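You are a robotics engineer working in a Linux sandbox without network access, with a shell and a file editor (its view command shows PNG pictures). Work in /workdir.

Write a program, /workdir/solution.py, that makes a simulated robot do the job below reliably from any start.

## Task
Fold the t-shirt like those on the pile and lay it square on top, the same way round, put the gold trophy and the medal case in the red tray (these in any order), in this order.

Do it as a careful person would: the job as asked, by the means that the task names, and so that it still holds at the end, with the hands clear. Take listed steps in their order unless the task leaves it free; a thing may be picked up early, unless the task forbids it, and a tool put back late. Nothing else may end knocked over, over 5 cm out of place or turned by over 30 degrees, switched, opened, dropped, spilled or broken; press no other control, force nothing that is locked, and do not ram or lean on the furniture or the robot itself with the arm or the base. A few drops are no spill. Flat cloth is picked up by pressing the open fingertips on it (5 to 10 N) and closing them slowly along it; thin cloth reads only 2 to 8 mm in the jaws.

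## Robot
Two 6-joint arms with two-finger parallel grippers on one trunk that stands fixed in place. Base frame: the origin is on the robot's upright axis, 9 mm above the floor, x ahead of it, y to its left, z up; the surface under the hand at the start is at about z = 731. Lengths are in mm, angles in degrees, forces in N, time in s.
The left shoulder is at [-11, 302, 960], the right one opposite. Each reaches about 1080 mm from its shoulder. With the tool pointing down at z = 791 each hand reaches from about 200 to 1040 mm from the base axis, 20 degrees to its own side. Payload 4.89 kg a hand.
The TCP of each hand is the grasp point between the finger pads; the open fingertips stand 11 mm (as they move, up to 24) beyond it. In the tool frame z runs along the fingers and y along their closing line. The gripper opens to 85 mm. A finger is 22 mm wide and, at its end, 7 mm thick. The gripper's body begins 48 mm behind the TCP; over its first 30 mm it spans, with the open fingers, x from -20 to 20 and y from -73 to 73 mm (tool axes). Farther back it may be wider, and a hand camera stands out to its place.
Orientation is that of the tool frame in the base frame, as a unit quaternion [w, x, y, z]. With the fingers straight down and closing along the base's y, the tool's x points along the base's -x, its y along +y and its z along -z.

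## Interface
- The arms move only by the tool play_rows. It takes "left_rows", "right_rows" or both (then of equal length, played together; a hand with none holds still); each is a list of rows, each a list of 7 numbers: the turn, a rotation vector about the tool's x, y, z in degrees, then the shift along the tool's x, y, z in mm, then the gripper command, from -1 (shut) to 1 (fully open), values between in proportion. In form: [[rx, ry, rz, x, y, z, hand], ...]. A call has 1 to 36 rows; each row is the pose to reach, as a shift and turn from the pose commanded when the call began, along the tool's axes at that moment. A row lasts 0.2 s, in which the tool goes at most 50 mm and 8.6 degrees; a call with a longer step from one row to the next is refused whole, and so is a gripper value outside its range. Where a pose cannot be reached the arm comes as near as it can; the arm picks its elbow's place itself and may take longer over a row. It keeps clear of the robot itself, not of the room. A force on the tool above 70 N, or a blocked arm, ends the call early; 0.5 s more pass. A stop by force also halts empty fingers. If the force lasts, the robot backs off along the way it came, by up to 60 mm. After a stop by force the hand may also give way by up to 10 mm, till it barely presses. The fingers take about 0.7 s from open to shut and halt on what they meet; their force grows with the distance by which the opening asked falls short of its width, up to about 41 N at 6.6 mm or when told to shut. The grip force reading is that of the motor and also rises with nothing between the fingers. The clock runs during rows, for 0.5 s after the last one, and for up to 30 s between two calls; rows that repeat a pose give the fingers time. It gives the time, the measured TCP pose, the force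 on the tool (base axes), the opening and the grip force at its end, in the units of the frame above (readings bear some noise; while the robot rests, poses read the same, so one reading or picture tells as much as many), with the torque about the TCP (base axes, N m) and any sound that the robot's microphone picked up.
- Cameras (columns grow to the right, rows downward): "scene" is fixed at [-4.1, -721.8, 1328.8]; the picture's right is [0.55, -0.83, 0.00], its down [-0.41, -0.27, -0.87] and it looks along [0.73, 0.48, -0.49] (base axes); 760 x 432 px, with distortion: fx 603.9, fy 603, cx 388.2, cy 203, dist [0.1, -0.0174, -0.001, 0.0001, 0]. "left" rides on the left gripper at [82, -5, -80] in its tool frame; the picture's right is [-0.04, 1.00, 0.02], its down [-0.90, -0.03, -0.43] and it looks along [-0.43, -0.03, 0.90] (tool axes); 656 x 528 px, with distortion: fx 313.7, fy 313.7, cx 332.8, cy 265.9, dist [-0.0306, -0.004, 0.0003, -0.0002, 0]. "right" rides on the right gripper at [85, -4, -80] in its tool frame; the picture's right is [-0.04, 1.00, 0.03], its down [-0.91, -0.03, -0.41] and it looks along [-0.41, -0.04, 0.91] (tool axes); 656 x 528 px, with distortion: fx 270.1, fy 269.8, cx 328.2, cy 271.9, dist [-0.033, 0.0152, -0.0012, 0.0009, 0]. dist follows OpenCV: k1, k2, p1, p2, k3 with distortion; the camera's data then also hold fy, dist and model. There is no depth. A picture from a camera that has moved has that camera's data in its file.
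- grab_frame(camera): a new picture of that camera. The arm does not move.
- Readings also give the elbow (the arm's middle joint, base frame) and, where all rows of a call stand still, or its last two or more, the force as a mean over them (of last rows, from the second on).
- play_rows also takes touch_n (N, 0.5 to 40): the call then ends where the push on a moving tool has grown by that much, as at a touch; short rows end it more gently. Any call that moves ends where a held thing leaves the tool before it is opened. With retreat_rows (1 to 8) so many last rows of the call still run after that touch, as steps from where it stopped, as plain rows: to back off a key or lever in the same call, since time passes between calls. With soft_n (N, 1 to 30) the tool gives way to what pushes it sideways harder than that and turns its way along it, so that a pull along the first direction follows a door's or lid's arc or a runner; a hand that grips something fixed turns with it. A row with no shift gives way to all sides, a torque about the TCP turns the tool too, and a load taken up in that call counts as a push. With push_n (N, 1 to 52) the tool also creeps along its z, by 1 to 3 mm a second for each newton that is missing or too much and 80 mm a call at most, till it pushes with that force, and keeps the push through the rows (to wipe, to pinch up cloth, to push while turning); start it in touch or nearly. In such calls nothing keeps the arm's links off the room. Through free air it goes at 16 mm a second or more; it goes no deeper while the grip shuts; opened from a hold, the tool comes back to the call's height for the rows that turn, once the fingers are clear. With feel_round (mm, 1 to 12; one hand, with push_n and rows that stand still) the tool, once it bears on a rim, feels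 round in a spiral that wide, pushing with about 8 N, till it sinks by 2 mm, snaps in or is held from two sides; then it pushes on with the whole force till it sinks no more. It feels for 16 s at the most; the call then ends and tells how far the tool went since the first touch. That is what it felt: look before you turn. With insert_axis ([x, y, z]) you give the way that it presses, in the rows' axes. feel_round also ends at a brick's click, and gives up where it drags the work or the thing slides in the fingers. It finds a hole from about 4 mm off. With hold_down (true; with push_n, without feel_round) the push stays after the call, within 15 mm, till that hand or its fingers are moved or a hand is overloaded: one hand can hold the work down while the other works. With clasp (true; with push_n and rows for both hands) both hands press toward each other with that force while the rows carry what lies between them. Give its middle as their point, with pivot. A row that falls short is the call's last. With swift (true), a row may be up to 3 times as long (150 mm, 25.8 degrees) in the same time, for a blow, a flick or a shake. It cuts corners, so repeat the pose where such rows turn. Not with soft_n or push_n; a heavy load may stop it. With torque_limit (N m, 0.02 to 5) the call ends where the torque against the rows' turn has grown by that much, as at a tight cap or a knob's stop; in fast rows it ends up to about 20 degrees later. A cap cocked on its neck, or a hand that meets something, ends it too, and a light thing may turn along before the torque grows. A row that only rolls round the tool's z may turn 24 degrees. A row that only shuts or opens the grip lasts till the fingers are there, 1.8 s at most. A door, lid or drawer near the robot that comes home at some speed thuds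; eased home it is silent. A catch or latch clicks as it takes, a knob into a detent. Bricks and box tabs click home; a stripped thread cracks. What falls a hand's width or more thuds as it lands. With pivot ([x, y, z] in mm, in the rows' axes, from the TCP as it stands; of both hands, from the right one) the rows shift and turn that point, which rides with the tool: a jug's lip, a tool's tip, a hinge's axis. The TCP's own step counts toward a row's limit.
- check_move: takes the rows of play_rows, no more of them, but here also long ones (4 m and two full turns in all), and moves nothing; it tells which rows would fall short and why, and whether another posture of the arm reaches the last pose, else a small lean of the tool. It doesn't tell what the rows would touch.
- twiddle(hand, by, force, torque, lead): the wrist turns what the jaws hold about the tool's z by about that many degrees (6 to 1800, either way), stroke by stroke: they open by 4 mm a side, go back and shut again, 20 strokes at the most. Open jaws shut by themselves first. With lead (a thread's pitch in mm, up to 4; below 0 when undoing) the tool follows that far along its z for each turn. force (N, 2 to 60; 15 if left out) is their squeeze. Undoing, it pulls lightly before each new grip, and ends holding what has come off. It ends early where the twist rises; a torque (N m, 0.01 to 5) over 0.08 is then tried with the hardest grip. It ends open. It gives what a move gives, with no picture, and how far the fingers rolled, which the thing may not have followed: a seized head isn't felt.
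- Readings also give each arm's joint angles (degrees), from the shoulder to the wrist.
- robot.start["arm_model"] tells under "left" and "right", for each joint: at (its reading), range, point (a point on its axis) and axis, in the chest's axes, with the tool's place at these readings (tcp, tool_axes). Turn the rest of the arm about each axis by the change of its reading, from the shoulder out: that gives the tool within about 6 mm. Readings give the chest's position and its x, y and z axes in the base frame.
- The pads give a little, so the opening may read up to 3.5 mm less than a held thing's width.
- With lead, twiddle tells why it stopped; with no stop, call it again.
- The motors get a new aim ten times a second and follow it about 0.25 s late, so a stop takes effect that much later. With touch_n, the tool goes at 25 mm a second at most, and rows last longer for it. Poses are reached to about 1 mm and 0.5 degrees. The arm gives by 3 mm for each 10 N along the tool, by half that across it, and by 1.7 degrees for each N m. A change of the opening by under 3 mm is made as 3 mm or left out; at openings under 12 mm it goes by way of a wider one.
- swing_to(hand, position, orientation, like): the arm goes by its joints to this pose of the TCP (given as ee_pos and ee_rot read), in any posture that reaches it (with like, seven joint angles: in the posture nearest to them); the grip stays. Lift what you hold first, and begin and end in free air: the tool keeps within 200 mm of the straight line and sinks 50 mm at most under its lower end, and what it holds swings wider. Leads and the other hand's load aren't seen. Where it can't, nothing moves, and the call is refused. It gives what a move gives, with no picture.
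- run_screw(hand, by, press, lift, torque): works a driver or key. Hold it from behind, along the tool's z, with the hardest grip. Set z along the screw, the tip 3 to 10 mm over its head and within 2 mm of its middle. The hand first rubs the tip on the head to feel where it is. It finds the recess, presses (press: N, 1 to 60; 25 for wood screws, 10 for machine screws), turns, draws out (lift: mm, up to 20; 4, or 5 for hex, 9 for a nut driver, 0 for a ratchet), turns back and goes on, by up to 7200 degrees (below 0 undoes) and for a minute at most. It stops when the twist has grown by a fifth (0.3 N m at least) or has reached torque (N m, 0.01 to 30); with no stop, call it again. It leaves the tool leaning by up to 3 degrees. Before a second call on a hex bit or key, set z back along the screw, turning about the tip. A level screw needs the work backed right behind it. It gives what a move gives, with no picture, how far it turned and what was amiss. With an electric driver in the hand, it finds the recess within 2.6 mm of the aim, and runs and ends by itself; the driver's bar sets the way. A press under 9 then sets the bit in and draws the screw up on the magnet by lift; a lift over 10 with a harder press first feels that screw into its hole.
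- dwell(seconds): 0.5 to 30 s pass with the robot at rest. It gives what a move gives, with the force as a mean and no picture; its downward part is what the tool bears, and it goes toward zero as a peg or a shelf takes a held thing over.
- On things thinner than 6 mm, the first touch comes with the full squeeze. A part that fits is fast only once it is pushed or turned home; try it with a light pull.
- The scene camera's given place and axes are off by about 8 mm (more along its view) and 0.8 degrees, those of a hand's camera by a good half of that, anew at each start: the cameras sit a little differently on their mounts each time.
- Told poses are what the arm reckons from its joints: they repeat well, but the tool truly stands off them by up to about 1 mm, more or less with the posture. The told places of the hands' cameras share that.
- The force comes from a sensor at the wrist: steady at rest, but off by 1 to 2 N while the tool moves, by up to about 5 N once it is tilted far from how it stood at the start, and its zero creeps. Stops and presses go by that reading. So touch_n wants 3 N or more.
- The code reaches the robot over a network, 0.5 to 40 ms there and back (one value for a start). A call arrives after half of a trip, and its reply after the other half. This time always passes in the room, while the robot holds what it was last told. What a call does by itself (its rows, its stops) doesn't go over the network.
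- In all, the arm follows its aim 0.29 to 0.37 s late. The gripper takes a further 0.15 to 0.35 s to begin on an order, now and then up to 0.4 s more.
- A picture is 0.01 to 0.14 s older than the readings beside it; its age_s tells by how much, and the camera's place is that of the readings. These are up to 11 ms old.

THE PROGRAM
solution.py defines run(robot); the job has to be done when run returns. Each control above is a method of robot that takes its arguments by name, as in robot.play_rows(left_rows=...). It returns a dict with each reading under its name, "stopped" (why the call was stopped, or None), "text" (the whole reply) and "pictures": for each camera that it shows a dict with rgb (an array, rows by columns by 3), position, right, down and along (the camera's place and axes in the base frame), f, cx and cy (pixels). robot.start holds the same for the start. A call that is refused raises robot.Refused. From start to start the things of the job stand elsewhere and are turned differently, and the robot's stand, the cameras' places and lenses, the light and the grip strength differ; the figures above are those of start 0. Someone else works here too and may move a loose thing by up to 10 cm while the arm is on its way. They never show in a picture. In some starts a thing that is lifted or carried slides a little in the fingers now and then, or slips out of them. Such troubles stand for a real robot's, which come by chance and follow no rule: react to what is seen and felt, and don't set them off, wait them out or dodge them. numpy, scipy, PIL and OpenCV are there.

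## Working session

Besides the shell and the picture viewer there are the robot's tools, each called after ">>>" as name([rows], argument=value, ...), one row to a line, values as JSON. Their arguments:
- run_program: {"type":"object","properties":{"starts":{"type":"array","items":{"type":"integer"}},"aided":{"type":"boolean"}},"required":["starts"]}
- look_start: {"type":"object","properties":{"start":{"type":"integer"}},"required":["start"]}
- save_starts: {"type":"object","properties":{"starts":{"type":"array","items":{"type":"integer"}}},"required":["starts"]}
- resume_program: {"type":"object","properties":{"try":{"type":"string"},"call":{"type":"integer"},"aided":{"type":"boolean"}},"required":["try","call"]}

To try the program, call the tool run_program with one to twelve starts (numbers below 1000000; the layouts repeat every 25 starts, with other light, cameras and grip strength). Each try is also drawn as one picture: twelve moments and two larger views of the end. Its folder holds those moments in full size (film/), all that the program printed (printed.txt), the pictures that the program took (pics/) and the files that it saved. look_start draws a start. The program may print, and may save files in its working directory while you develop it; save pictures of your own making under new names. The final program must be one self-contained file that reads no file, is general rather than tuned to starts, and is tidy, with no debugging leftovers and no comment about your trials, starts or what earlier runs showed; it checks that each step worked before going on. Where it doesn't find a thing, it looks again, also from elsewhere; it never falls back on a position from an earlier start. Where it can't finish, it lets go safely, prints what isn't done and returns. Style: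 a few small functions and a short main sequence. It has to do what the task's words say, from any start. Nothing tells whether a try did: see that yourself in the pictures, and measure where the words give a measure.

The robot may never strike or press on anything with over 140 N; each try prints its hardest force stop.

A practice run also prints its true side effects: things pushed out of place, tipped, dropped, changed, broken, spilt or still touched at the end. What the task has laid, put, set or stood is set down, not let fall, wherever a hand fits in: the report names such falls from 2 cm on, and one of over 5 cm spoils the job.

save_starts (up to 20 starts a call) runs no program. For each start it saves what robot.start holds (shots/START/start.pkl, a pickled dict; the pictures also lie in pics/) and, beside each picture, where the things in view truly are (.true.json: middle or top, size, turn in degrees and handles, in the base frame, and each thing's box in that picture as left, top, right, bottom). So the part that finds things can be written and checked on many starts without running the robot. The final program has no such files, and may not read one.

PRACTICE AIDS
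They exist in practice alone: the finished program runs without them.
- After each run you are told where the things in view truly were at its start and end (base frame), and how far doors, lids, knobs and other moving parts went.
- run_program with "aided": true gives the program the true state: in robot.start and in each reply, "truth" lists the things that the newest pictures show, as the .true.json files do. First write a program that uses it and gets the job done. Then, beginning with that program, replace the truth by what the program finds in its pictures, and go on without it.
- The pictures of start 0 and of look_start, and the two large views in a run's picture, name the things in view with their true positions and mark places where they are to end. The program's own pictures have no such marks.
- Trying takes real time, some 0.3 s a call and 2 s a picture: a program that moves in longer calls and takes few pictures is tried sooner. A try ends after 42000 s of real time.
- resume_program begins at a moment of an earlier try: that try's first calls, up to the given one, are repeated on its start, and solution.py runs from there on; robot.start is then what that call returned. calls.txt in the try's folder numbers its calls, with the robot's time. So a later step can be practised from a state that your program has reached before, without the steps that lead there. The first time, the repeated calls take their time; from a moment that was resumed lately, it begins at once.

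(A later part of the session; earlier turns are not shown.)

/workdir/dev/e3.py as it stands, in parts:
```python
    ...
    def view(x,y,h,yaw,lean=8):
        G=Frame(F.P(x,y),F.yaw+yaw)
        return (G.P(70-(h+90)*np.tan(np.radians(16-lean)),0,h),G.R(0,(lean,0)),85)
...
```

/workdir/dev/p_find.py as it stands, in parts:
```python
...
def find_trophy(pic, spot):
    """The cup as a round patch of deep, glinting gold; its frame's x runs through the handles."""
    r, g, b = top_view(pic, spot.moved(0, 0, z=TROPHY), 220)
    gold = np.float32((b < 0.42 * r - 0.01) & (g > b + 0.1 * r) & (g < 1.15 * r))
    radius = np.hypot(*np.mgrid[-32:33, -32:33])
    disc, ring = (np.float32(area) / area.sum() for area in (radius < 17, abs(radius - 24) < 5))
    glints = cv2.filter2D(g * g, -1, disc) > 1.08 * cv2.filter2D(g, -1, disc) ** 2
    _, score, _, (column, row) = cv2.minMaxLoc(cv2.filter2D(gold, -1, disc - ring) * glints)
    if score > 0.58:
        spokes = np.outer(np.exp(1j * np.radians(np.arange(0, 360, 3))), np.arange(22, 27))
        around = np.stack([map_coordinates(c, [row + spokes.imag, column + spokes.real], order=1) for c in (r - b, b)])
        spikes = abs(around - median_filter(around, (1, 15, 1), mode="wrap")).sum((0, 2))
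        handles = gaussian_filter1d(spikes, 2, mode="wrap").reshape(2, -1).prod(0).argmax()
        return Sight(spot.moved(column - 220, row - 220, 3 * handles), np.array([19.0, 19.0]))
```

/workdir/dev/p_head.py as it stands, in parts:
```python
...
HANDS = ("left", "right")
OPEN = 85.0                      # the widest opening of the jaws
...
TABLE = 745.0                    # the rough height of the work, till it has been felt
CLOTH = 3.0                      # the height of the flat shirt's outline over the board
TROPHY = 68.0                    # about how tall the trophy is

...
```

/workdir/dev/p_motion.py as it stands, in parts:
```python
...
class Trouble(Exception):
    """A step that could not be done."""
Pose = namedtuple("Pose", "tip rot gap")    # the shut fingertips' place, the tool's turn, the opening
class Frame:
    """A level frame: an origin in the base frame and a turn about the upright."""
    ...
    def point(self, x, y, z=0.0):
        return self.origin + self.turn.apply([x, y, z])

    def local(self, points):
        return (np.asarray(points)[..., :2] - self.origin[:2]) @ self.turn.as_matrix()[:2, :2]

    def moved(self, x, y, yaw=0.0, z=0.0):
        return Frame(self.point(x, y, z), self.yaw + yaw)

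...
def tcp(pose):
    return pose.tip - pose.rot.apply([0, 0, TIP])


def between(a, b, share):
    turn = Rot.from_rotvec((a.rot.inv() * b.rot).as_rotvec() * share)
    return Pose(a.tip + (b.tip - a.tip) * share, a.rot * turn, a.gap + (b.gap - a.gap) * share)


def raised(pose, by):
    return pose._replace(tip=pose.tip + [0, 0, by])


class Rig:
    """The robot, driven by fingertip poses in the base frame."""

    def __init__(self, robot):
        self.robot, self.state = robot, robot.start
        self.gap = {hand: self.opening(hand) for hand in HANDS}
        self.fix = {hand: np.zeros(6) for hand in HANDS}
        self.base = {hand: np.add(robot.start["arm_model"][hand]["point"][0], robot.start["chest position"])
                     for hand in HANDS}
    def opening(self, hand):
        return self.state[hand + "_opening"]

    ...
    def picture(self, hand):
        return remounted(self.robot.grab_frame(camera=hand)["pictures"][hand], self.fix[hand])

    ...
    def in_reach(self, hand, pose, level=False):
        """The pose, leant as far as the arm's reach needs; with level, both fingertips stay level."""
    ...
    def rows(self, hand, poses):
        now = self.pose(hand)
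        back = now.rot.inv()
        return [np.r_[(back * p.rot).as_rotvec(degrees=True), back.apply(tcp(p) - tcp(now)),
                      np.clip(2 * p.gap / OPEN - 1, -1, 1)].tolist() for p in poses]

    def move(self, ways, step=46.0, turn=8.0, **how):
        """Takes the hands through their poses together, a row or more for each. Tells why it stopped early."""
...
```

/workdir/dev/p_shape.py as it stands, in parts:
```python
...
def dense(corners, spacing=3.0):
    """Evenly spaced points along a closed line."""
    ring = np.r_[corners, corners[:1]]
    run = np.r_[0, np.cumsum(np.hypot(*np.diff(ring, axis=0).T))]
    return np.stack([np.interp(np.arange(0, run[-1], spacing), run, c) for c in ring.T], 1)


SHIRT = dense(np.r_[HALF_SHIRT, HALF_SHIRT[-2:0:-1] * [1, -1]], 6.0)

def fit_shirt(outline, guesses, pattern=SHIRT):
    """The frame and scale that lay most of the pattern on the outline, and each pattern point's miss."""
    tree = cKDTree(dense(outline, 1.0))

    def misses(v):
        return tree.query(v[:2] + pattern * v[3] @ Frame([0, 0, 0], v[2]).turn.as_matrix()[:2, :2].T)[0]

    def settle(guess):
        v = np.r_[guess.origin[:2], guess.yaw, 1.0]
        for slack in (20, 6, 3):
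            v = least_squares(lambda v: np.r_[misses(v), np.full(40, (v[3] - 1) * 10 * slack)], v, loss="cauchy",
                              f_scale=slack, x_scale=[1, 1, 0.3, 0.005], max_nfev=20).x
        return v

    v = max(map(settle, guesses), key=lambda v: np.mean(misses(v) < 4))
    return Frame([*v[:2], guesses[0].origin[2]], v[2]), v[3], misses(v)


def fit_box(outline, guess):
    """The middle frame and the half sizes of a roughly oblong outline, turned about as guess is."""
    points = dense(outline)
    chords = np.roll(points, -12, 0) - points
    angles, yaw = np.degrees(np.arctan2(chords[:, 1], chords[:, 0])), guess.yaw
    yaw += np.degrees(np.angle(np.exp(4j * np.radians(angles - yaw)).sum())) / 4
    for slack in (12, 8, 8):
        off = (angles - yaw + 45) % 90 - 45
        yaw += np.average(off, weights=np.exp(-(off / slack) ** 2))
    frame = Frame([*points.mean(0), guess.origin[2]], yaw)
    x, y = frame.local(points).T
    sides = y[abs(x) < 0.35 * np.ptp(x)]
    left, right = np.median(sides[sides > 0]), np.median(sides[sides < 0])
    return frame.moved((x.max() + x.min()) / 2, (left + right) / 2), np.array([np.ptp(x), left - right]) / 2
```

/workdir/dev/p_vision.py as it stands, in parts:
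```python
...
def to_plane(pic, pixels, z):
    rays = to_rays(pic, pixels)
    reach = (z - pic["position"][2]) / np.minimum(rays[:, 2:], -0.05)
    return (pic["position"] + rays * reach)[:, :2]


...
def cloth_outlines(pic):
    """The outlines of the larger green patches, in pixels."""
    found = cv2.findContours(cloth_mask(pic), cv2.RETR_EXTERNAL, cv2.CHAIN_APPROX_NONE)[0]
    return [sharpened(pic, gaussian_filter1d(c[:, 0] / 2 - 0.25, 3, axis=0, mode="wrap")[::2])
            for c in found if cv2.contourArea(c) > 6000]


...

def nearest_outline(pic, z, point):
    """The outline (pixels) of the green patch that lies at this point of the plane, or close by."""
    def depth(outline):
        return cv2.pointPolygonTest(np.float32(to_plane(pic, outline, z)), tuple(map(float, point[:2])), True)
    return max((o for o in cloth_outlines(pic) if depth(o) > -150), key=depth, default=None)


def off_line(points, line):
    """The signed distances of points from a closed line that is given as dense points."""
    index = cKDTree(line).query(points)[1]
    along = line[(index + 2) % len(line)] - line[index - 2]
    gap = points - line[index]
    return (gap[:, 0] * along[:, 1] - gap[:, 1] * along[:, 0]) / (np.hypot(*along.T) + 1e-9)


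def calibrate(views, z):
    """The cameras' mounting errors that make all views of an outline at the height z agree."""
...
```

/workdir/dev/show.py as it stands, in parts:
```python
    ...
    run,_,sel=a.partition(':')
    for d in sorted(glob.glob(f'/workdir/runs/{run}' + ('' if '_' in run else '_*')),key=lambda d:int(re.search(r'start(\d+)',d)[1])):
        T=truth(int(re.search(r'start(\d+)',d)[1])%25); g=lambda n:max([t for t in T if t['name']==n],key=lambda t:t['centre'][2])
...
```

View /workdir/v/m.jpg

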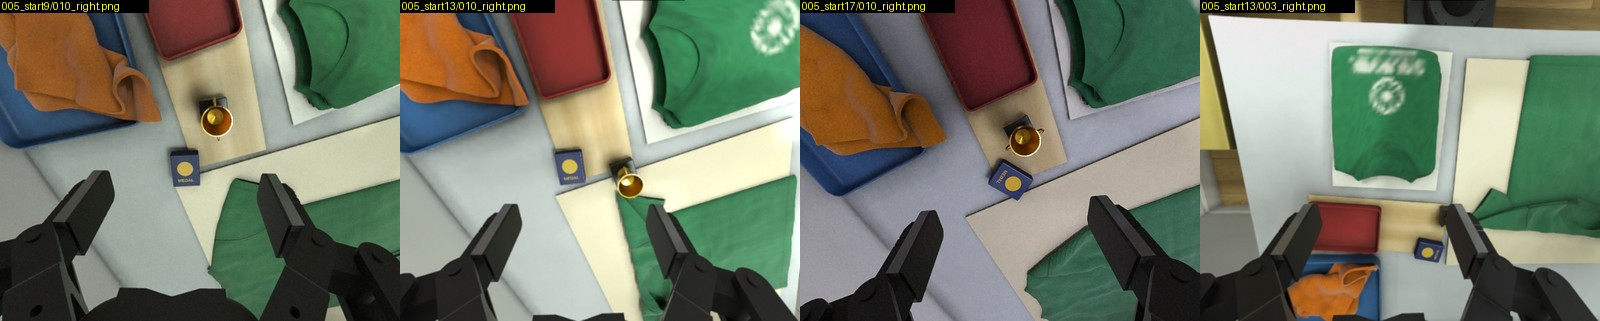

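```bash
cd /workdir/dev && for s in 0 4 5 8 11 14 16 22 24; do grep -h "push_n=7" ../runs/008_start$s/log.txt | grep -oE "o[0-9]\.[0-9]" | tr '\n' ' '; echo; done
python3 - <<'E'
s=open('p_find.py').read()
s=s.replace('''cv2.minMaxLoc(cv2.filter2D(gold, -1, disc - ring) * glints)''','''cv2.minMaxLoc(cv2.filter2D(gold, -1, disc - ring) * glints * alone)''')
s=s.replace('''    _, score, _, (col''','''    alone = cv2.filter2D(gold, -1, ring) < 0.3
    _, score, _, (col''')
open('p_find.py','w').write(s)

s=open('p_shape.py').read()
a=s.index('def fit_shirt'); b=s.index('def fit_box')
s=s[:a]+'''def fit_pattern(pattern, outline, guesses):
    """The frame that lays most of the pattern on the outline, and the share of it that then does."""
    tree = cKDTree(dense(outline, 1.0))

    def misses(v):
        return tree.query(v[:2] + pattern @ Frame([0, 0, 0], v[2]).turn.as_matrix()[:2, :2].T)[0]

    def settle(guess):
        v = np.r_[guess.origin[:2], guess.yaw]
        for slack in (20, 6, 3):
            v = least_squares(misses, v, loss="cauchy", f_scale=slack, x_scale=[1, 1, 0.3], max_nfev=20).x
        return v

    v = max(map(settle, guesses), key=lambda v: np.mean(misses(v) < 5))
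    return Frame([*v[:2], guesses[0].origin[2]], v[2]), np.mean(misses(v) < 5)


'''+s[b:]
open('p_shape.py','w').write(s)

s=open('p_motion.py').read()
a=s.index('    def move')
s=s[:a]+'''    def move(self, ways, step=46.0, **how):
        """Takes the hands through their poses together, a row or more for each. Tells whether they got through."""
        paths = {hand: [self.pose(hand)] for hand in ways}
        for aims in zip(*ways.values()):
            legs = {hand: (paths[hand][-1], self.in_reach(hand, aim)) for hand, aim in zip(ways, aims)}
            count = max(rows_needed(a, b, step) for a, b in legs.values())
            for hand, (a, b) in legs.items():
                paths[hand] += [between(a, b, (i + 1) / count) for i in range(count)]
        for first in range(1, max(map(len, paths.values())), 36):
            parts = {hand: path[first:first + 36] for hand, path in paths.items()}
            self.state = self.robot.play_rows(**{hand + "_rows": self.rows(hand, parts[hand]) for hand in ways}, **how)
            if self.state["stopped"] or "out of reach" in self.state["text"]:
                return False
            self.gap.update({hand: part[-1].gap for hand, part in parts.items()})
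        return True

    def travel(self, aims):
        """Takes the hands up over all that stands on the table, across, and down to these poses."""
        def high(pose):
            return raised(pose, max(0.0, TABLE + 120 - pose.tip[2]))

        def way(hand):
            now, aim = self.pose(hand), aims[hand]
            return [aim] * 3 if np.hypot(*(now.tip - aim.tip)[:2]) < 50 else [high(now), high(aim), aim]

        return (self.move({hand: way(hand) for hand in aims})
                or all([self.move({hand: way(hand)}) for hand in [*aims, *aims]][len(aims):]))

    def lift(self, hands, by, step=20.0):
        return self.move({hand: [raised(self.pose(hand), by)] for hand in hands}, step)

    def press(self, hands, force):
        """Lets the hands sink till they bear on what is under them."""
        for _ in range(12):
            self.move({hand: [self.pose(hand)] * 6 for hand in hands}, push_n=force)
            if all(self.state[hand + "_wrist_force"][2] > 0.65 * force for hand in hands):
                return
        raise Trouble("nothing is felt under the fingers")
'''
s=s.replace('''class Rig:''','''def rows_needed(a, b, step):
    way = max(np.linalg.norm(tcp(a) - tcp(b)), np.linalg.norm(a.tip - b.tip))
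    return 1 + int(max(way / step, np.degrees((a.rot.inv() * b.rot).magnitude()) / 8))


def turned_near(angle, wanted, period):
    """The angle plus so many periods that it comes nearest to the wanted one."""
    return angle + period * round((wanted - angle) / period)


class Rig:''')
open('p_motion.py','w').write(s)
E
cat > p_look.py <<'E'

# ---------------------------------------------------------------- looking round

Sight = namedtuple("Sight", "frame half outline", defaults=[None])    # a thing's middle, half sizes and outline


def viewpoint(frame, height, slant=8.0):
    """The pose in which the hand's camera has a free view of the frame's origin, so many degrees off upright."""
    back = (height + 114) * np.tan(np.radians(slant)) - 70
    return frame.pose(-back, 0, height, OPEN, 0, (max(16 - slant, 0), 0))


def aside(hand, spot):
    """Where the other hand waits while this one works at the spot."""
    other, side = ("right", -1) if hand == "left" else ("left", 1)
    return {other: Frame([520, side * max(400, side * spot.origin[1] + 380), TABLE], 0).pose(0, 0, 260, OPEN)}


def search(rig, hand, name, finder, spot, height, slant=8.0):
    """Looks at the spot, and from elsewhere if need be, till finder has its thing in the middle of the view."""
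    detours = [(0, 0, 50), (0, 0, -50), (-130, 0, 0), (0, 170, 30), (0, -170, -30), (70, 0, 0), (0, 0, 90)]
    aim, seen = spot, None
    for _ in range(11):
        rig.travel({hand: viewpoint(aim, height, slant), **aside(hand, aim)})
        found = finder(rig.picture(hand), aim)
        seen = found or seen
        if found and np.hypot(*aim.local(found.frame.origin)) > 0.17 * height:
            aim = spot = Frame([*found.frame.origin[:2], spot.origin[2]], np.clip(aim.yaw, -50, 50))
        elif not found and detours:
            x, y, yaw = detours.pop(0)
            aim = Frame(spot.origin + [x, y, 0], yaw)
        else:
            break
    if not seen:
        raise Trouble(f"the {name} can't be found")
    return seen


def find_cloth(pic, spot):
    """The green patch at the spot, whose height is taken for that of its outline."""
    pixels = nearest_outline(pic, spot.origin)
    if pixels is not None:
        outline = to_plane(pic, pixels, spot.origin[2])
        return Sight(*fit_box(outline, spot.origin[2]), outline)


def see_shirt(rig, spot, thickness=CLOTH, height=400):
    """The shirt on the board; its frame lies in the board's top."""
    sight = search(rig, "left", "t-shirt", find_cloth, spot.moved(0, 0, z=thickness), height)
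    return sight._replace(frame=sight.frame.moved(0, 0, z=-thickness))


def survey(rig):
    """Finds the shirt, feels the board's height through it and trues the hands' cameras on its outline."""
    spot = see_shirt(rig, Frame([*rig.pose("left").tip[:2], TABLE], 0)).frame
    views = []
    for hand, x, y, yaw, height in (("left", 0, 0, 0, 416), ("left", 0, 0, -80, 376), ("left", -50, 120, 60, 266),
                                    ("right", -40, -60, 60, 356), ("right", -60, -200, -10, 296)):
        rig.travel({hand: viewpoint(spot.moved(x, y, yaw), height), **aside(hand, spot)})
        pic = rig.picture(hand)
        views.append((hand, pic, nearest_outline(pic, spot.origin)))
    rig.travel({"right": spot.pose(-60, 0, 30, 42)})
    rig.press(["right"], 3)
    height = rig.pose("right").tip[2] - 0.5
    rig.lift(["right"], 60)
    rig.fix = calibrate([view for view in views if view[2] is not None], height + CLOTH)
    return Frame([*spot.origin[:2], height], spot.yaw)
E
python3 - <<'E'
s=open('/workdir/dev/p_vision.py').read()
a=s.index('def nearest_outline'); b=s.index('def off_line')
s=s[:a]+'''def depth_in(outline, point):
    """How far the point lies inside the outline; below zero, outside."""
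    return cv2.pointPolygonTest(np.float32(outline), (float(point[0]), float(point[1])), True)


def nearest_outline(pic, point):
    """The outline (pixels) of the green patch that lies at this point, or close by."""
    def depth(outline):
        return depth_in(to_plane(pic, outline, point[2]), point)
    return max((outline for outline in cloth_outlines(pic) if depth(outline) > -150), key=depth, default=None)


'''+s[b:]
open('/workdir/dev/p_vision.py','w').write(s)
s=open('/workdir/dev/p_shape.py').read()
a=s.index('def fit_box')
s=s[:a]+'''def fit_box(outline, z):
    """The middle frame and the half sizes of a roughly oblong outline; x is the axis that points ahead."""
    points = dense(outline)
    chords = np.roll(points, -12, 0) - points
    angles = np.degrees(np.arctan2(chords[:, 1], chords[:, 0]))
    yaw = np.degrees(np.angle(np.exp(4j * np.radians(angles)).sum())) / 4
    for slack in (12, 8, 8):
        off = (angles - yaw + 45) % 90 - 45
        yaw += np.average(off, weights=np.exp(-(off / slack) ** 2))
    frame = Frame([*points.mean(0), z], yaw)
    x, y = frame.local(points).T
    sides = y[abs(x) < 0.35 * np.ptp(x)]
    left, right = np.median(sides[sides > 0]), np.median(sides[sides < 0])
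    return frame.moved((x.max() + x.min()) / 2, (left + right) / 2), np.array([np.ptp(x), left - right]) / 2
'''
open('/workdir/dev/p_shape.py','w').write(s)
E
cat > p_cloth.py <<'E'

# ---------------------------------------------------------------- handling cloth

Grip = namedtuple("Grip", "frame yaw")    # where the inner finger goes, x toward the cloth's edge; the tool's turn


def edge_grips(edge):
    """Grips for both hands on the corners of an edge that runs across, with the cameras outward."""
    left = np.sign(np.cos(np.radians(edge.yaw)))
    return {hand: Grip(edge.moved(0, 72 * side), -90 * side) for hand, side in zip(HANDS, (left, -left))}


def pinch(rig, grips, gap, z, thinnest=1.0):
    """Gathers the cloth toward the inner fingers. Tells whether all hands hold it, and lets go if not."""
    ready = {hand: rig.in_reach(hand, grip.frame.pose(gap / 2, 0, z, gap, grip.yaw), level=True)
             for hand, grip in grips.items()}
    if not rig.travel({hand: raised(pose, 20) for hand, pose in ready.items()}):
        raise Trouble("the hands can't get at the t-shirt")
    rig.move({hand: [pose] for hand, pose in ready.items()}, step=8)
    rig.press(grips, 6)
    rig.move({hand: [Pose(rig.pose(hand).tip - grips[hand].frame.turn.apply([shut * gap / 2, 0, 0]), pose.rot,
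                          gap * (1 - shut)) for shut in np.minimum(np.arange(9) / 6, 1)]
              for hand, pose in ready.items()}, push_n=6)
    if min(map(rig.opening, grips)) >= thinnest:
        return True
    rig.move({hand: [raised(pose, 3)] * 4 + [raised(pose, 60)] for hand, pose in ready.items()})
    return False


def let_go(frame, yaw, lean, sweep):
    """Poses that open the fingers at the frame and raise them, sweeping the loose edge out along -x."""
    steps = [(0, 3)] * 3 + [(0.4, 8), (0.7, 19), (0.95, 43), (1, 83)]
    return [frame.pose(-sweep * share, 0, z, 22, yaw, (lean, 0)) for share, z in steps]


def fold_over(rig, grips, spans, z, rows):
    """Takes the held edge over in an arch, each hand by its span, and lets go of it at the height z."""
    def arch(grip, span):
        way = [grip.frame.pose(-span * (0.375 * (1 - np.cos(np.pi * u)) + 0.25 * u), 0,
                               0.35 * span * np.sin(np.pi * u) + 2 + (z - 2) * u, 0, grip.yaw, (-35 * u, 0))
               for u in np.arange(1, rows + 1) / rows]
        return way + let_go(grip.frame.moved(-span, 0, z=z), grip.yaw, -35, 32)
    follow_through(rig, {hand: arch(grip, spans[hand]) for hand, grip in grips.items()})


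def follow_through(rig, ways):
    """Plays the ways to their end; after a stop, it goes on from a little further along."""
    hand = next(iter(ways))
    while ways[hand] and not rig.move(ways):
        reached = np.argmin([np.linalg.norm(pose.tip - rig.pose(hand).tip) for pose in ways[hand]])
        ways = {name: way[reached + 2:] for name, way in ways.items()}


def slide(rig, hand, start, shift, turn, gap, z, force):
    """Presses the fingers on the cloth at the frame start, and shifts and turns it on what it lies on."""
    if not rig.travel({hand: start.pose(0, 0, z, gap), **aside(hand, start)}):
        raise Trouble("the hand can't get at the t-shirt")
    rig.press([hand], force)
    tip = rig.pose(hand).tip
    way = [Frame(tip + np.r_[shift[:2], 0] * u, start.yaw + turn * u).pose(0, 0, 0, gap) for u in (0.5, 1)]
    rig.move({hand: way}, step=12, push_n=force)
    rig.lift([hand], 60)

# ---------------------------------------------------------------- folding the shirt


def brush(rig, shirt, point, heading, length):
    """Skims the shut fingers over the shirt and out past this point of it, which turns a flap back."""
    hand = "left" if point[1] > -70 else "right"
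    line = shirt.moved(*point, heading)
    yaw = turned_near(90, (-30 if hand == "left" else 20) - heading, 180)
    if rig.travel({hand: line.pose(-length, 0, 25, 3, yaw), **aside(hand, line)}):
        rig.move({hand: [line.pose(-length, 0, 7, 3, yaw)]}, step=6)
        rig.move({hand: [line.pose(15, 0, 6, 3, yaw), line.pose(20, 0, 40, 3, yaw)]}, step=25)


def pull_sleeve(rig, shirt, outline, side):
    """Slides a sleeve that lies flat but out of place to where it belongs. Tells whether there was one."""
    guesses = [shirt.moved(32, 169 * side, turn * side).moved(-32, -169 * side) for turn in (-20, 0, 20, 40)]
    sleeve, fit = fit_pattern(SHIRT[SHIRT[:, 1] * side > 180], outline, guesses)
    start, end = sleeve.moved(95, 208 * side), shirt.moved(95, 208 * side)
    shift = end.origin - start.origin
    if fit < 0.8 or np.linalg.norm(shift) < 10:
        return False
    start = Frame(start.origin, turned_near(start.yaw + 90, -90 * side, 180))
    slide(rig, "left" if side > 0 else "right", start, shift * (1 + 8 / np.linalg.norm(shift)),
          shirt.yaw - sleeve.yaw, 50, 12, 3.5)
    return True


def spread(rig, shirt):
    """Smooths the shirt out till it fills the pattern. Gives its frame and outline."""
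    brushed = []
    for attempts_left in range(6, -1, -1):
        sight = see_shirt(rig, shirt)
        guesses = [shirt] + [sight.frame.moved(x, 0, yaw) for x, yaw in ((0, -10), (0, 10), (45, 0), (-45, 0))]
        shirt, _ = fit_pattern(SHIRT, sight.outline, guesses)
        outline = shirt.local(sight.outline)
        bare = np.array([-depth_in(outline, point) for point in SHIRT])
        worst = SHIRT[bare.argmax()]
        print('spread', shirt.origin, shirt.yaw, _, worst, bare.max())  # debug
        if bare.max() < 13 or not attempts_left:
            break
        if any(pull_sleeve(rig, shirt, sight.outline, side) for side in (1, -1)):
            continue
        if any(np.hypot(*(worst - point)) < 60 and bare.max() > 0.85 * depth for point, depth in brushed):
            break
        near = SHIRT[(np.hypot(*(SHIRT - worst).T) < 120) & (bare > bare.max() / 2)]
        outward = (near - outline[cKDTree(outline).query(near)[1]]).sum(0)
        brush(rig, shirt, worst, np.degrees(np.arctan2(outward[1], outward[0])), max(2 * bare.max() + 30, 110))
        brushed.append((worst, bare.max()))
    if bare.max() > 90:
        raise Trouble("the t-shirt won't lie flat")
    return shirt, sight.outline


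def fold_side(rig, shirt, outline, side, crease):
    """Folds the sleeve and the flank in along the crease, and again whatever then still sticks out."""
    x, y = shirt.local(outline).T
    holds = {"left": (113, 180), "right": (x[y * side > 135].min() + 24, 139)}
    for _ in range(4):
        grips = {hand: Grip(shirt.moved(x, y * side, 90 * side), -90 * side) for hand, (x, y) in holds.items()}
        held = pinch(rig, grips, 42, 6)
        if held:
            fold_over(rig, grips, {hand: 2 * (y - crease) - 4 for hand, (_, y) in holds.items()}, 14, 14)
        outline = see_shirt(rig, shirt).outline
        shirt, _ = fit_pattern(SHIRT[(abs(SHIRT[:, 1]) < 55) | (SHIRT[:, 1] * side < 0) & (side < 0)], outline, [shirt])
        points = shirt.local(outline) * [1, side]
        out = points[points[:, 1] > crease + 35]
        print('side', side, held, shirt.origin, shirt.yaw, _, points[:, 1].max())  # debug
        if not len(out):
            return shirt, outline
        if held:
            zones = {"left": out[out[:, 0] > 0], "right": out[out[:, 0] < -170]}
            tips = {hand: zone[zone[:, 1] > zone[:, 1].max() - 25] for hand, zone in zones.items() if len(zone)}
            holds = {hand: (tip[:, 0].mean(), tip[:, 1].max() - 28) for hand, tip in (tips or {"left": out}).items()}
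    raise Trouble("a side of the t-shirt won't stay folded")


def fold_in_half(rig, shirt):
    """Lays the collar end over on the hem, which brings the chest on top."""
    for _ in range(3):
        strip, half, _ = see_shirt(rig, shirt, 6)
        print('strip', strip.origin, strip.yaw, 2 * half)  # debug
        grips = edge_grips(strip.moved(half[0] - 48, 0))
        if pinch(rig, grips, 50, 10):
            fold_over(rig, grips, dict.fromkeys(HANDS, 2 * half[0] - 80), 22, 18)
            return strip.moved(-half[0] / 2, 0)
    raise Trouble("the collar end can't be picked up")


def see_pack(rig, spot, pile):
    """The folded shirt on the board, checked against the size of those on the pile."""
    pack = see_shirt(rig, spot, 12, 280)
    print('pack', pack.frame.origin, pack.frame.yaw, 2 * pack.half)  # debug
    if max(abs(pack.half - pile.half)) > 25:
        raise Trouble("the t-shirt hasn't come out at the size of those on the pile")
    return pack


def turn_round(rig, spot, pile):
    """Turns the folded shirt on the board till its collar points ahead, where both hands get at its fold."""
    pack = see_pack(rig, spot, pile).frame
    end = pack.moved(max(20, 470 - pack.origin[0]), 0)
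    slide(rig, "left", pack.moved(0, 0, 90), end.origin - pack.origin, -183, OPEN, 20, 6)
    return end


def see_pile(rig, spot):
    pile = search(rig, "right", "pile", find_cloth, spot, 240)
    print('pile', pile.frame.origin, pile.frame.yaw, 2 * pile.half)  # debug
    return pile


def carry(grip, start, end, length):
    """A hand's way with the fold: up till the shirt hangs, across, and down so that it lies from far to near."""
    y, hang = start.local(grip.frame.origin)[1], length + 12
    way = [start.pose(-0.6 * length * (1 - np.cos(a)), y, hang * np.sin(a), 0, grip.yaw)
           for a in np.pi / 2 * (np.arange(1, 11) / 10) ** 1.3]
    here, there = way[-1], end.pose(-length - 24, y, length - 8, 0, grip.yaw)
    way += [raised(between(here, there, (1 - np.cos(np.pi * u)) / 2), 55 * np.sin(np.pi * u) ** 0.6)
            for u in np.arange(1, 17) / 16]
    way += [end.pose(x - length, y, length - 9, 0, grip.yaw) for x in (-12, 6)]
    lean = np.clip((end.origin[0] - 355) / 4.6, -25, 10)
    for u in np.arange(13) / 12:
        ahead, up = (2 - u - np.sin(np.pi / 2 * u)) / 2, (1 - u + np.cos(np.pi / 2 * u)) / 2
        way.append(end.pose((30 - length) * ahead, y, 12 + (length - 24) * up, 0, grip.yaw, (lean * u, 0)))
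    return way + let_go(end.moved(0, y, z=12), grip.yaw, lean, 0)


def lay_on_pile(rig, spot, pile):
    """Carries the folded shirt to the pile by the corners of its fold, and checks that it lies square on it."""
    for _ in range(4):
        pack, half, _ = see_pack(rig, spot, pile)
        pile = see_pile(rig, pile.frame)
        start, end = pack.moved(30 - half[0], 0, 180), pile.frame.moved(28 - half[0], 0, 180, PILE_TOP)
        grips = edge_grips(start)
        if pinch(rig, grips, 56, 16, thinnest=2.0):
            break
    else:
        raise Trouble("the folded t-shirt can't be picked up")
    follow_through(rig, {hand: carry(grip, start, end, 2 * half[0] - 30) for hand, grip in grips.items()})
    both = pile.frame.local(see_pile(rig, pile.frame.moved(0, 0, z=PILE_TOP + 15)).outline)
    print('end', both.min(0), both.max(0))  # debug
    if (abs(both).max(0) - pile.half).max() > 45:
        raise Trouble("the t-shirt doesn't lie square on the pile")
    return pile


def fold_shirt(rig, board):
    """Folds the shirt and lays it on the pile, whose frame it gives."""
    pile = see_pile(rig, board.moved(-130, -440, z=PILE_RIM))
    shirt, outline = spread(rig, board)
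    for side in (-1, 1):
        shirt, outline = fold_side(rig, shirt, outline, side, np.clip(pile.half[1], 86, 96))
    pack = turn_round(rig, fold_in_half(rig, shirt), pile)
    return lay_on_pile(rig, pack, pile).frame
E
cat > p_prize.py <<'E'

# ---------------------------------------------------------------- putting the prizes away

# How each is found and from what slant, its height, the fingertips' height on it, and its end of the tray.
Prize = namedtuple("Prize", "name find slant height hold end")
PRIZES = (Prize("gold trophy", find_trophy, 6, TROPHY, 44, -1), Prize("medal case", find_case, 32, 20, 2, 1))


def see_tray(rig, spot):
    """The tray; its frame's x points ahead and its y along the long side."""
    tray, half, _ = search(rig, "right", "red tray", find_tray, spot, 200)
    print('tray', tray.origin, tray.yaw, 2 * half)  # debug
    return Sight(Frame(tray.origin, turned_near(tray.yaw + 90, 0, 180)), half[::-1])


def has_moved(rig, finder, frame, slack):
    """Whether a glance from where the hand is shows the thing somewhere else."""
    now = finder(rig.picture("right"), frame)
    print('glance', now and frame.local(now.frame.origin))  # debug
    return bool(now) and np.hypot(*frame.local(now.frame.origin)) > slack


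def pick_up(rig, prize, sight, yaw):
    """Grips the prize across its width. Gives the pose of the grip, or None if the fingers don't hold it."""
    width = 2 * sight.half[1]
    grip = rig.in_reach("right", Frame(sight.frame.origin, yaw).pose(0, 0, prize.hold + CARRY, min(width + 32, OPEN)))
    grip = raised(grip, -CARRY)
    above = raised(grip, prize.height - prize.hold + 30)
    if not rig.travel({"right": above}) or has_moved(rig, prize.find, sight.frame, 14):
        return None
    if rig.move({"right": [grip]}, step=5, touch_n=4) or rig.pose("right").tip[2] < grip.tip[2] + 6:
        rig.move({"right": [rig.pose("right")._replace(gap=gap) for gap in (width + 20, width + 8, 0, 0, 0)]})
        if 0.6 * width < rig.opening("right") < width + 22:
            return rig.pose("right")
    rig.move({"right": [rig.pose("right")._replace(gap=grip.gap)] * 3 + [above]}, step=20)
    return None


def set_down(rig, pose):
    """Lowers what the hand holds to the pose or till it stands, lets go and rises clear of it."""
    width = rig.opening("right")
    rig.move({"right": [pose]}, step=2.5, touch_n=4)
    rig.move({"right": [rig.pose("right")._replace(gap=width + more) for more in (4, 10, 18, 18, 18)]})
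    rig.lift(["right"], 80)


def carry_to_tray(rig, grip, yaw, place, tray):
    """Carries the held prize just over the tray's rim to the place; if the tray has moved, it puts it back."""
    end = Pose(np.r_[place.origin[:2], grip.tip[2] + 3], Frame([0, 0, 0], place.yaw - yaw).turn * grip.rot, 0)
    entry = end._replace(tip=np.r_[tray.frame.point(0, tray.frame.local(grip.tip)[1] / 2)[:2], end.tip[2]])
    way = [raised(pose, CARRY) for pose in (grip, between(grip, end, 0.6)._replace(tip=entry.tip), end)]
    rig.move({"right": way}, step=20)
    if rig.opening("right") < 15:
        rig.lift(["right"], 80)
    elif has_moved(rig, find_tray, tray.frame, 20):
        rig.move({"right": way[::-1]}, step=20)
        set_down(rig, grip)
    else:
        set_down(rig, end)


def put_in_tray(rig, prize, spot):
    """Puts the prize in its end of the tray, and tries again till it is seen there. Gives the tray's frame."""
    for _ in range(6):
        tray = see_tray(rig, spot)
        spot = tray.frame
        sight = search(rig, "right", prize.name, prize.find, spot.moved(0, 100), 160, prize.slant)
        print(prize.name, sight.frame.origin, sight.frame.yaw, 2 * sight.half)  # debug
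        if all(abs(spot.local(sight.frame.origin)) < tray.half - 18):
            return spot
        place = spot.moved(0, prize.end * (tray.half[1] / 2 - 2), -45 * (1 + prize.end))
        yaw = turned_near(sight.frame.yaw, spot.yaw - 12 * (1 + prize.end), 180)
        grip = pick_up(rig, prize, sight, yaw)
        if grip:
            carry_to_tray(rig, grip, yaw, place, tray)
    raise Trouble(f"the {prize.name} isn't seen in the tray")

# ---------------------------------------------------------------- the job


def stand_clear(rig):
    """Sets down whatever a hand still holds, and takes both hands up and away."""
    for hand in HANDS:
        if rig.gap[hand] == 0 and rig.opening(hand) > 1:
            rig.move({hand: [raised(rig.pose(hand), min(0, TABLE + 20 - rig.pose(hand).tip[2]))]}, step=5, touch_n=4)
            rig.move({hand: [rig.pose(hand)._replace(gap=rig.opening(hand) + 20)] * 4})
    middle = Frame([0, 0, 0], 0)
    rig.travel({**aside("left", middle), **aside("right", middle)})


def run(robot):
    rig = Rig(robot)
    to_do = ["fold the t-shirt onto the pile"] + [f"put the {prize.name} in the tray" for prize in PRIZES]
    try:
        board = survey(rig)
        spot = fold_shirt(rig, board).moved(220, -80, z=-PILE_RIM)
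        to_do.pop(0)
        for prize in PRIZES:
            spot = put_in_tray(rig, prize, spot)
            to_do.pop(0)
    except (Trouble, robot.Refused) as trouble:
        print(f"Stopped, as {trouble}. Not done: {'; '.join(to_do)}.")
    stand_clear(rig)
E
python3 - <<'E'
s=open('/workdir/dev/p_head.py').read().replace('''TROPHY =''','''PILE_RIM = 31.0                  # the height of the pile's outline over the board
PILE_TOP = 10.0                  # the height of its top over that outline
CARRY = 36.0                     # how high a prize is lifted to clear the tray's rim
TROPHY =''')
open('/workdir/dev/p_head.py','w').write(s)
E
cat > build.sh <<'E'
#!/bin/sh
# build.sh [extra files]: debug build;  build.sh final: clean build
cd /workdir/dev; P="p_head.py p_motion.py p_vision.py p_shape.py p_look.py p_cloth.py p_find.py p_prize.py"
if [ "$1" = final ]; then cat $P | grep -v '# debug$' > ../solution.py; else cat $P "$@" x_log.py > ../solution.py; fi
cd .. && python3 -c "import solution" && wc -l solution.py
E
chmod +x build.sh
cat > e7.py <<'E'

def run(robot):
    rig = Rig(robot)
    board = survey(rig); print('board', board.origin, board.yaw)
    spot = see_pile(rig, board.moved(-130, -440, z=PILE_RIM)).frame.moved(220, -80, z=-PILE_RIM)
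    try:
        spread(rig, board)
    except Trouble as e: print('TROUBLE', e)
    for prize in PRIZES:
        spot = put_in_tray(rig, prize, spot)
E
cat > logs.py <<'E'
#!/usr/bin/env python3
"""logs.py RUN [regex]: the printed lines and anomalies of each start, shortened"""
import sys,re,glob
pat=sys.argv[2] if len(sys.argv)>2 else '.'
for d in sorted(glob.glob(f'/workdir/runs/{sys.argv[1]}'+('' if '_' in sys.argv[1] else '_*')),key=lambda d:int(re.search(r'start(\d+)',d)[1])):
    out=[]
    for l in open(d+'/log.txt'):
        if l[0]=='#':
            odd=[x for x in l.split('!! ')[1:] if 'so far' not in x]
            if odd: out.append('\n   '+l.split()[0]+' '+' / '.join(x.strip().replace(' out of reach, approached as far as the arm can','').replace('; the commanded pose is now the measured one','')[:130] for x in odd)+'\n   ')
        elif re.search(pat,l) or l.startswith(('Stopped','TROUBLE')):
            l=re.sub(r'-?\d+\.\d*(e[-+]\d+)?',lambda m:('%.2f'%float(m[0]) if 0<float(m[0])<1 and len(m[0])>6 else '%d'%round(float(m[0]))),l.strip())
            out.append(re.sub(r'\s+',' ',l).replace('[ ','[').replace(' ]',']'))
    print('==',d.split('start')[1],'|'.join(out))
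E
./build.sh
```

```text
o2.0 o2.9 o2.3 o2.3 o4.9 o5.6 o7.2 o6.8 
o3.1 o2.4 o3.1 o5.1 o4.8 o4.8 o3.1 o6.1 
o2.5 o3.6 o2.5 o2.0 o2.8 o3.6 o5.9 o4.5 
o2.3 o4.1 o2.9 o2.3 o5.2 o3.5 o7.2 o6.1 
o2.5 o2.5 o3.2 o3.6 o3.6 o3.6 o3.6 o3.6 
o3.2 o2.3 o2.3 o2.8 o3.9 o3.9 o6.4 o6.4 
o2.8 o3.2 o3.2 o3.2 o3.5 o3.5 o3.2 o3.2 
o3.5 o2.8 o3.2 o2.5 o4.0 o4.5 o6.8 o7.5 
o2.7 o3.0 o2.7 o2.3 o3.4 o3.0 o5.3 o4.2 
701 solution.py
```

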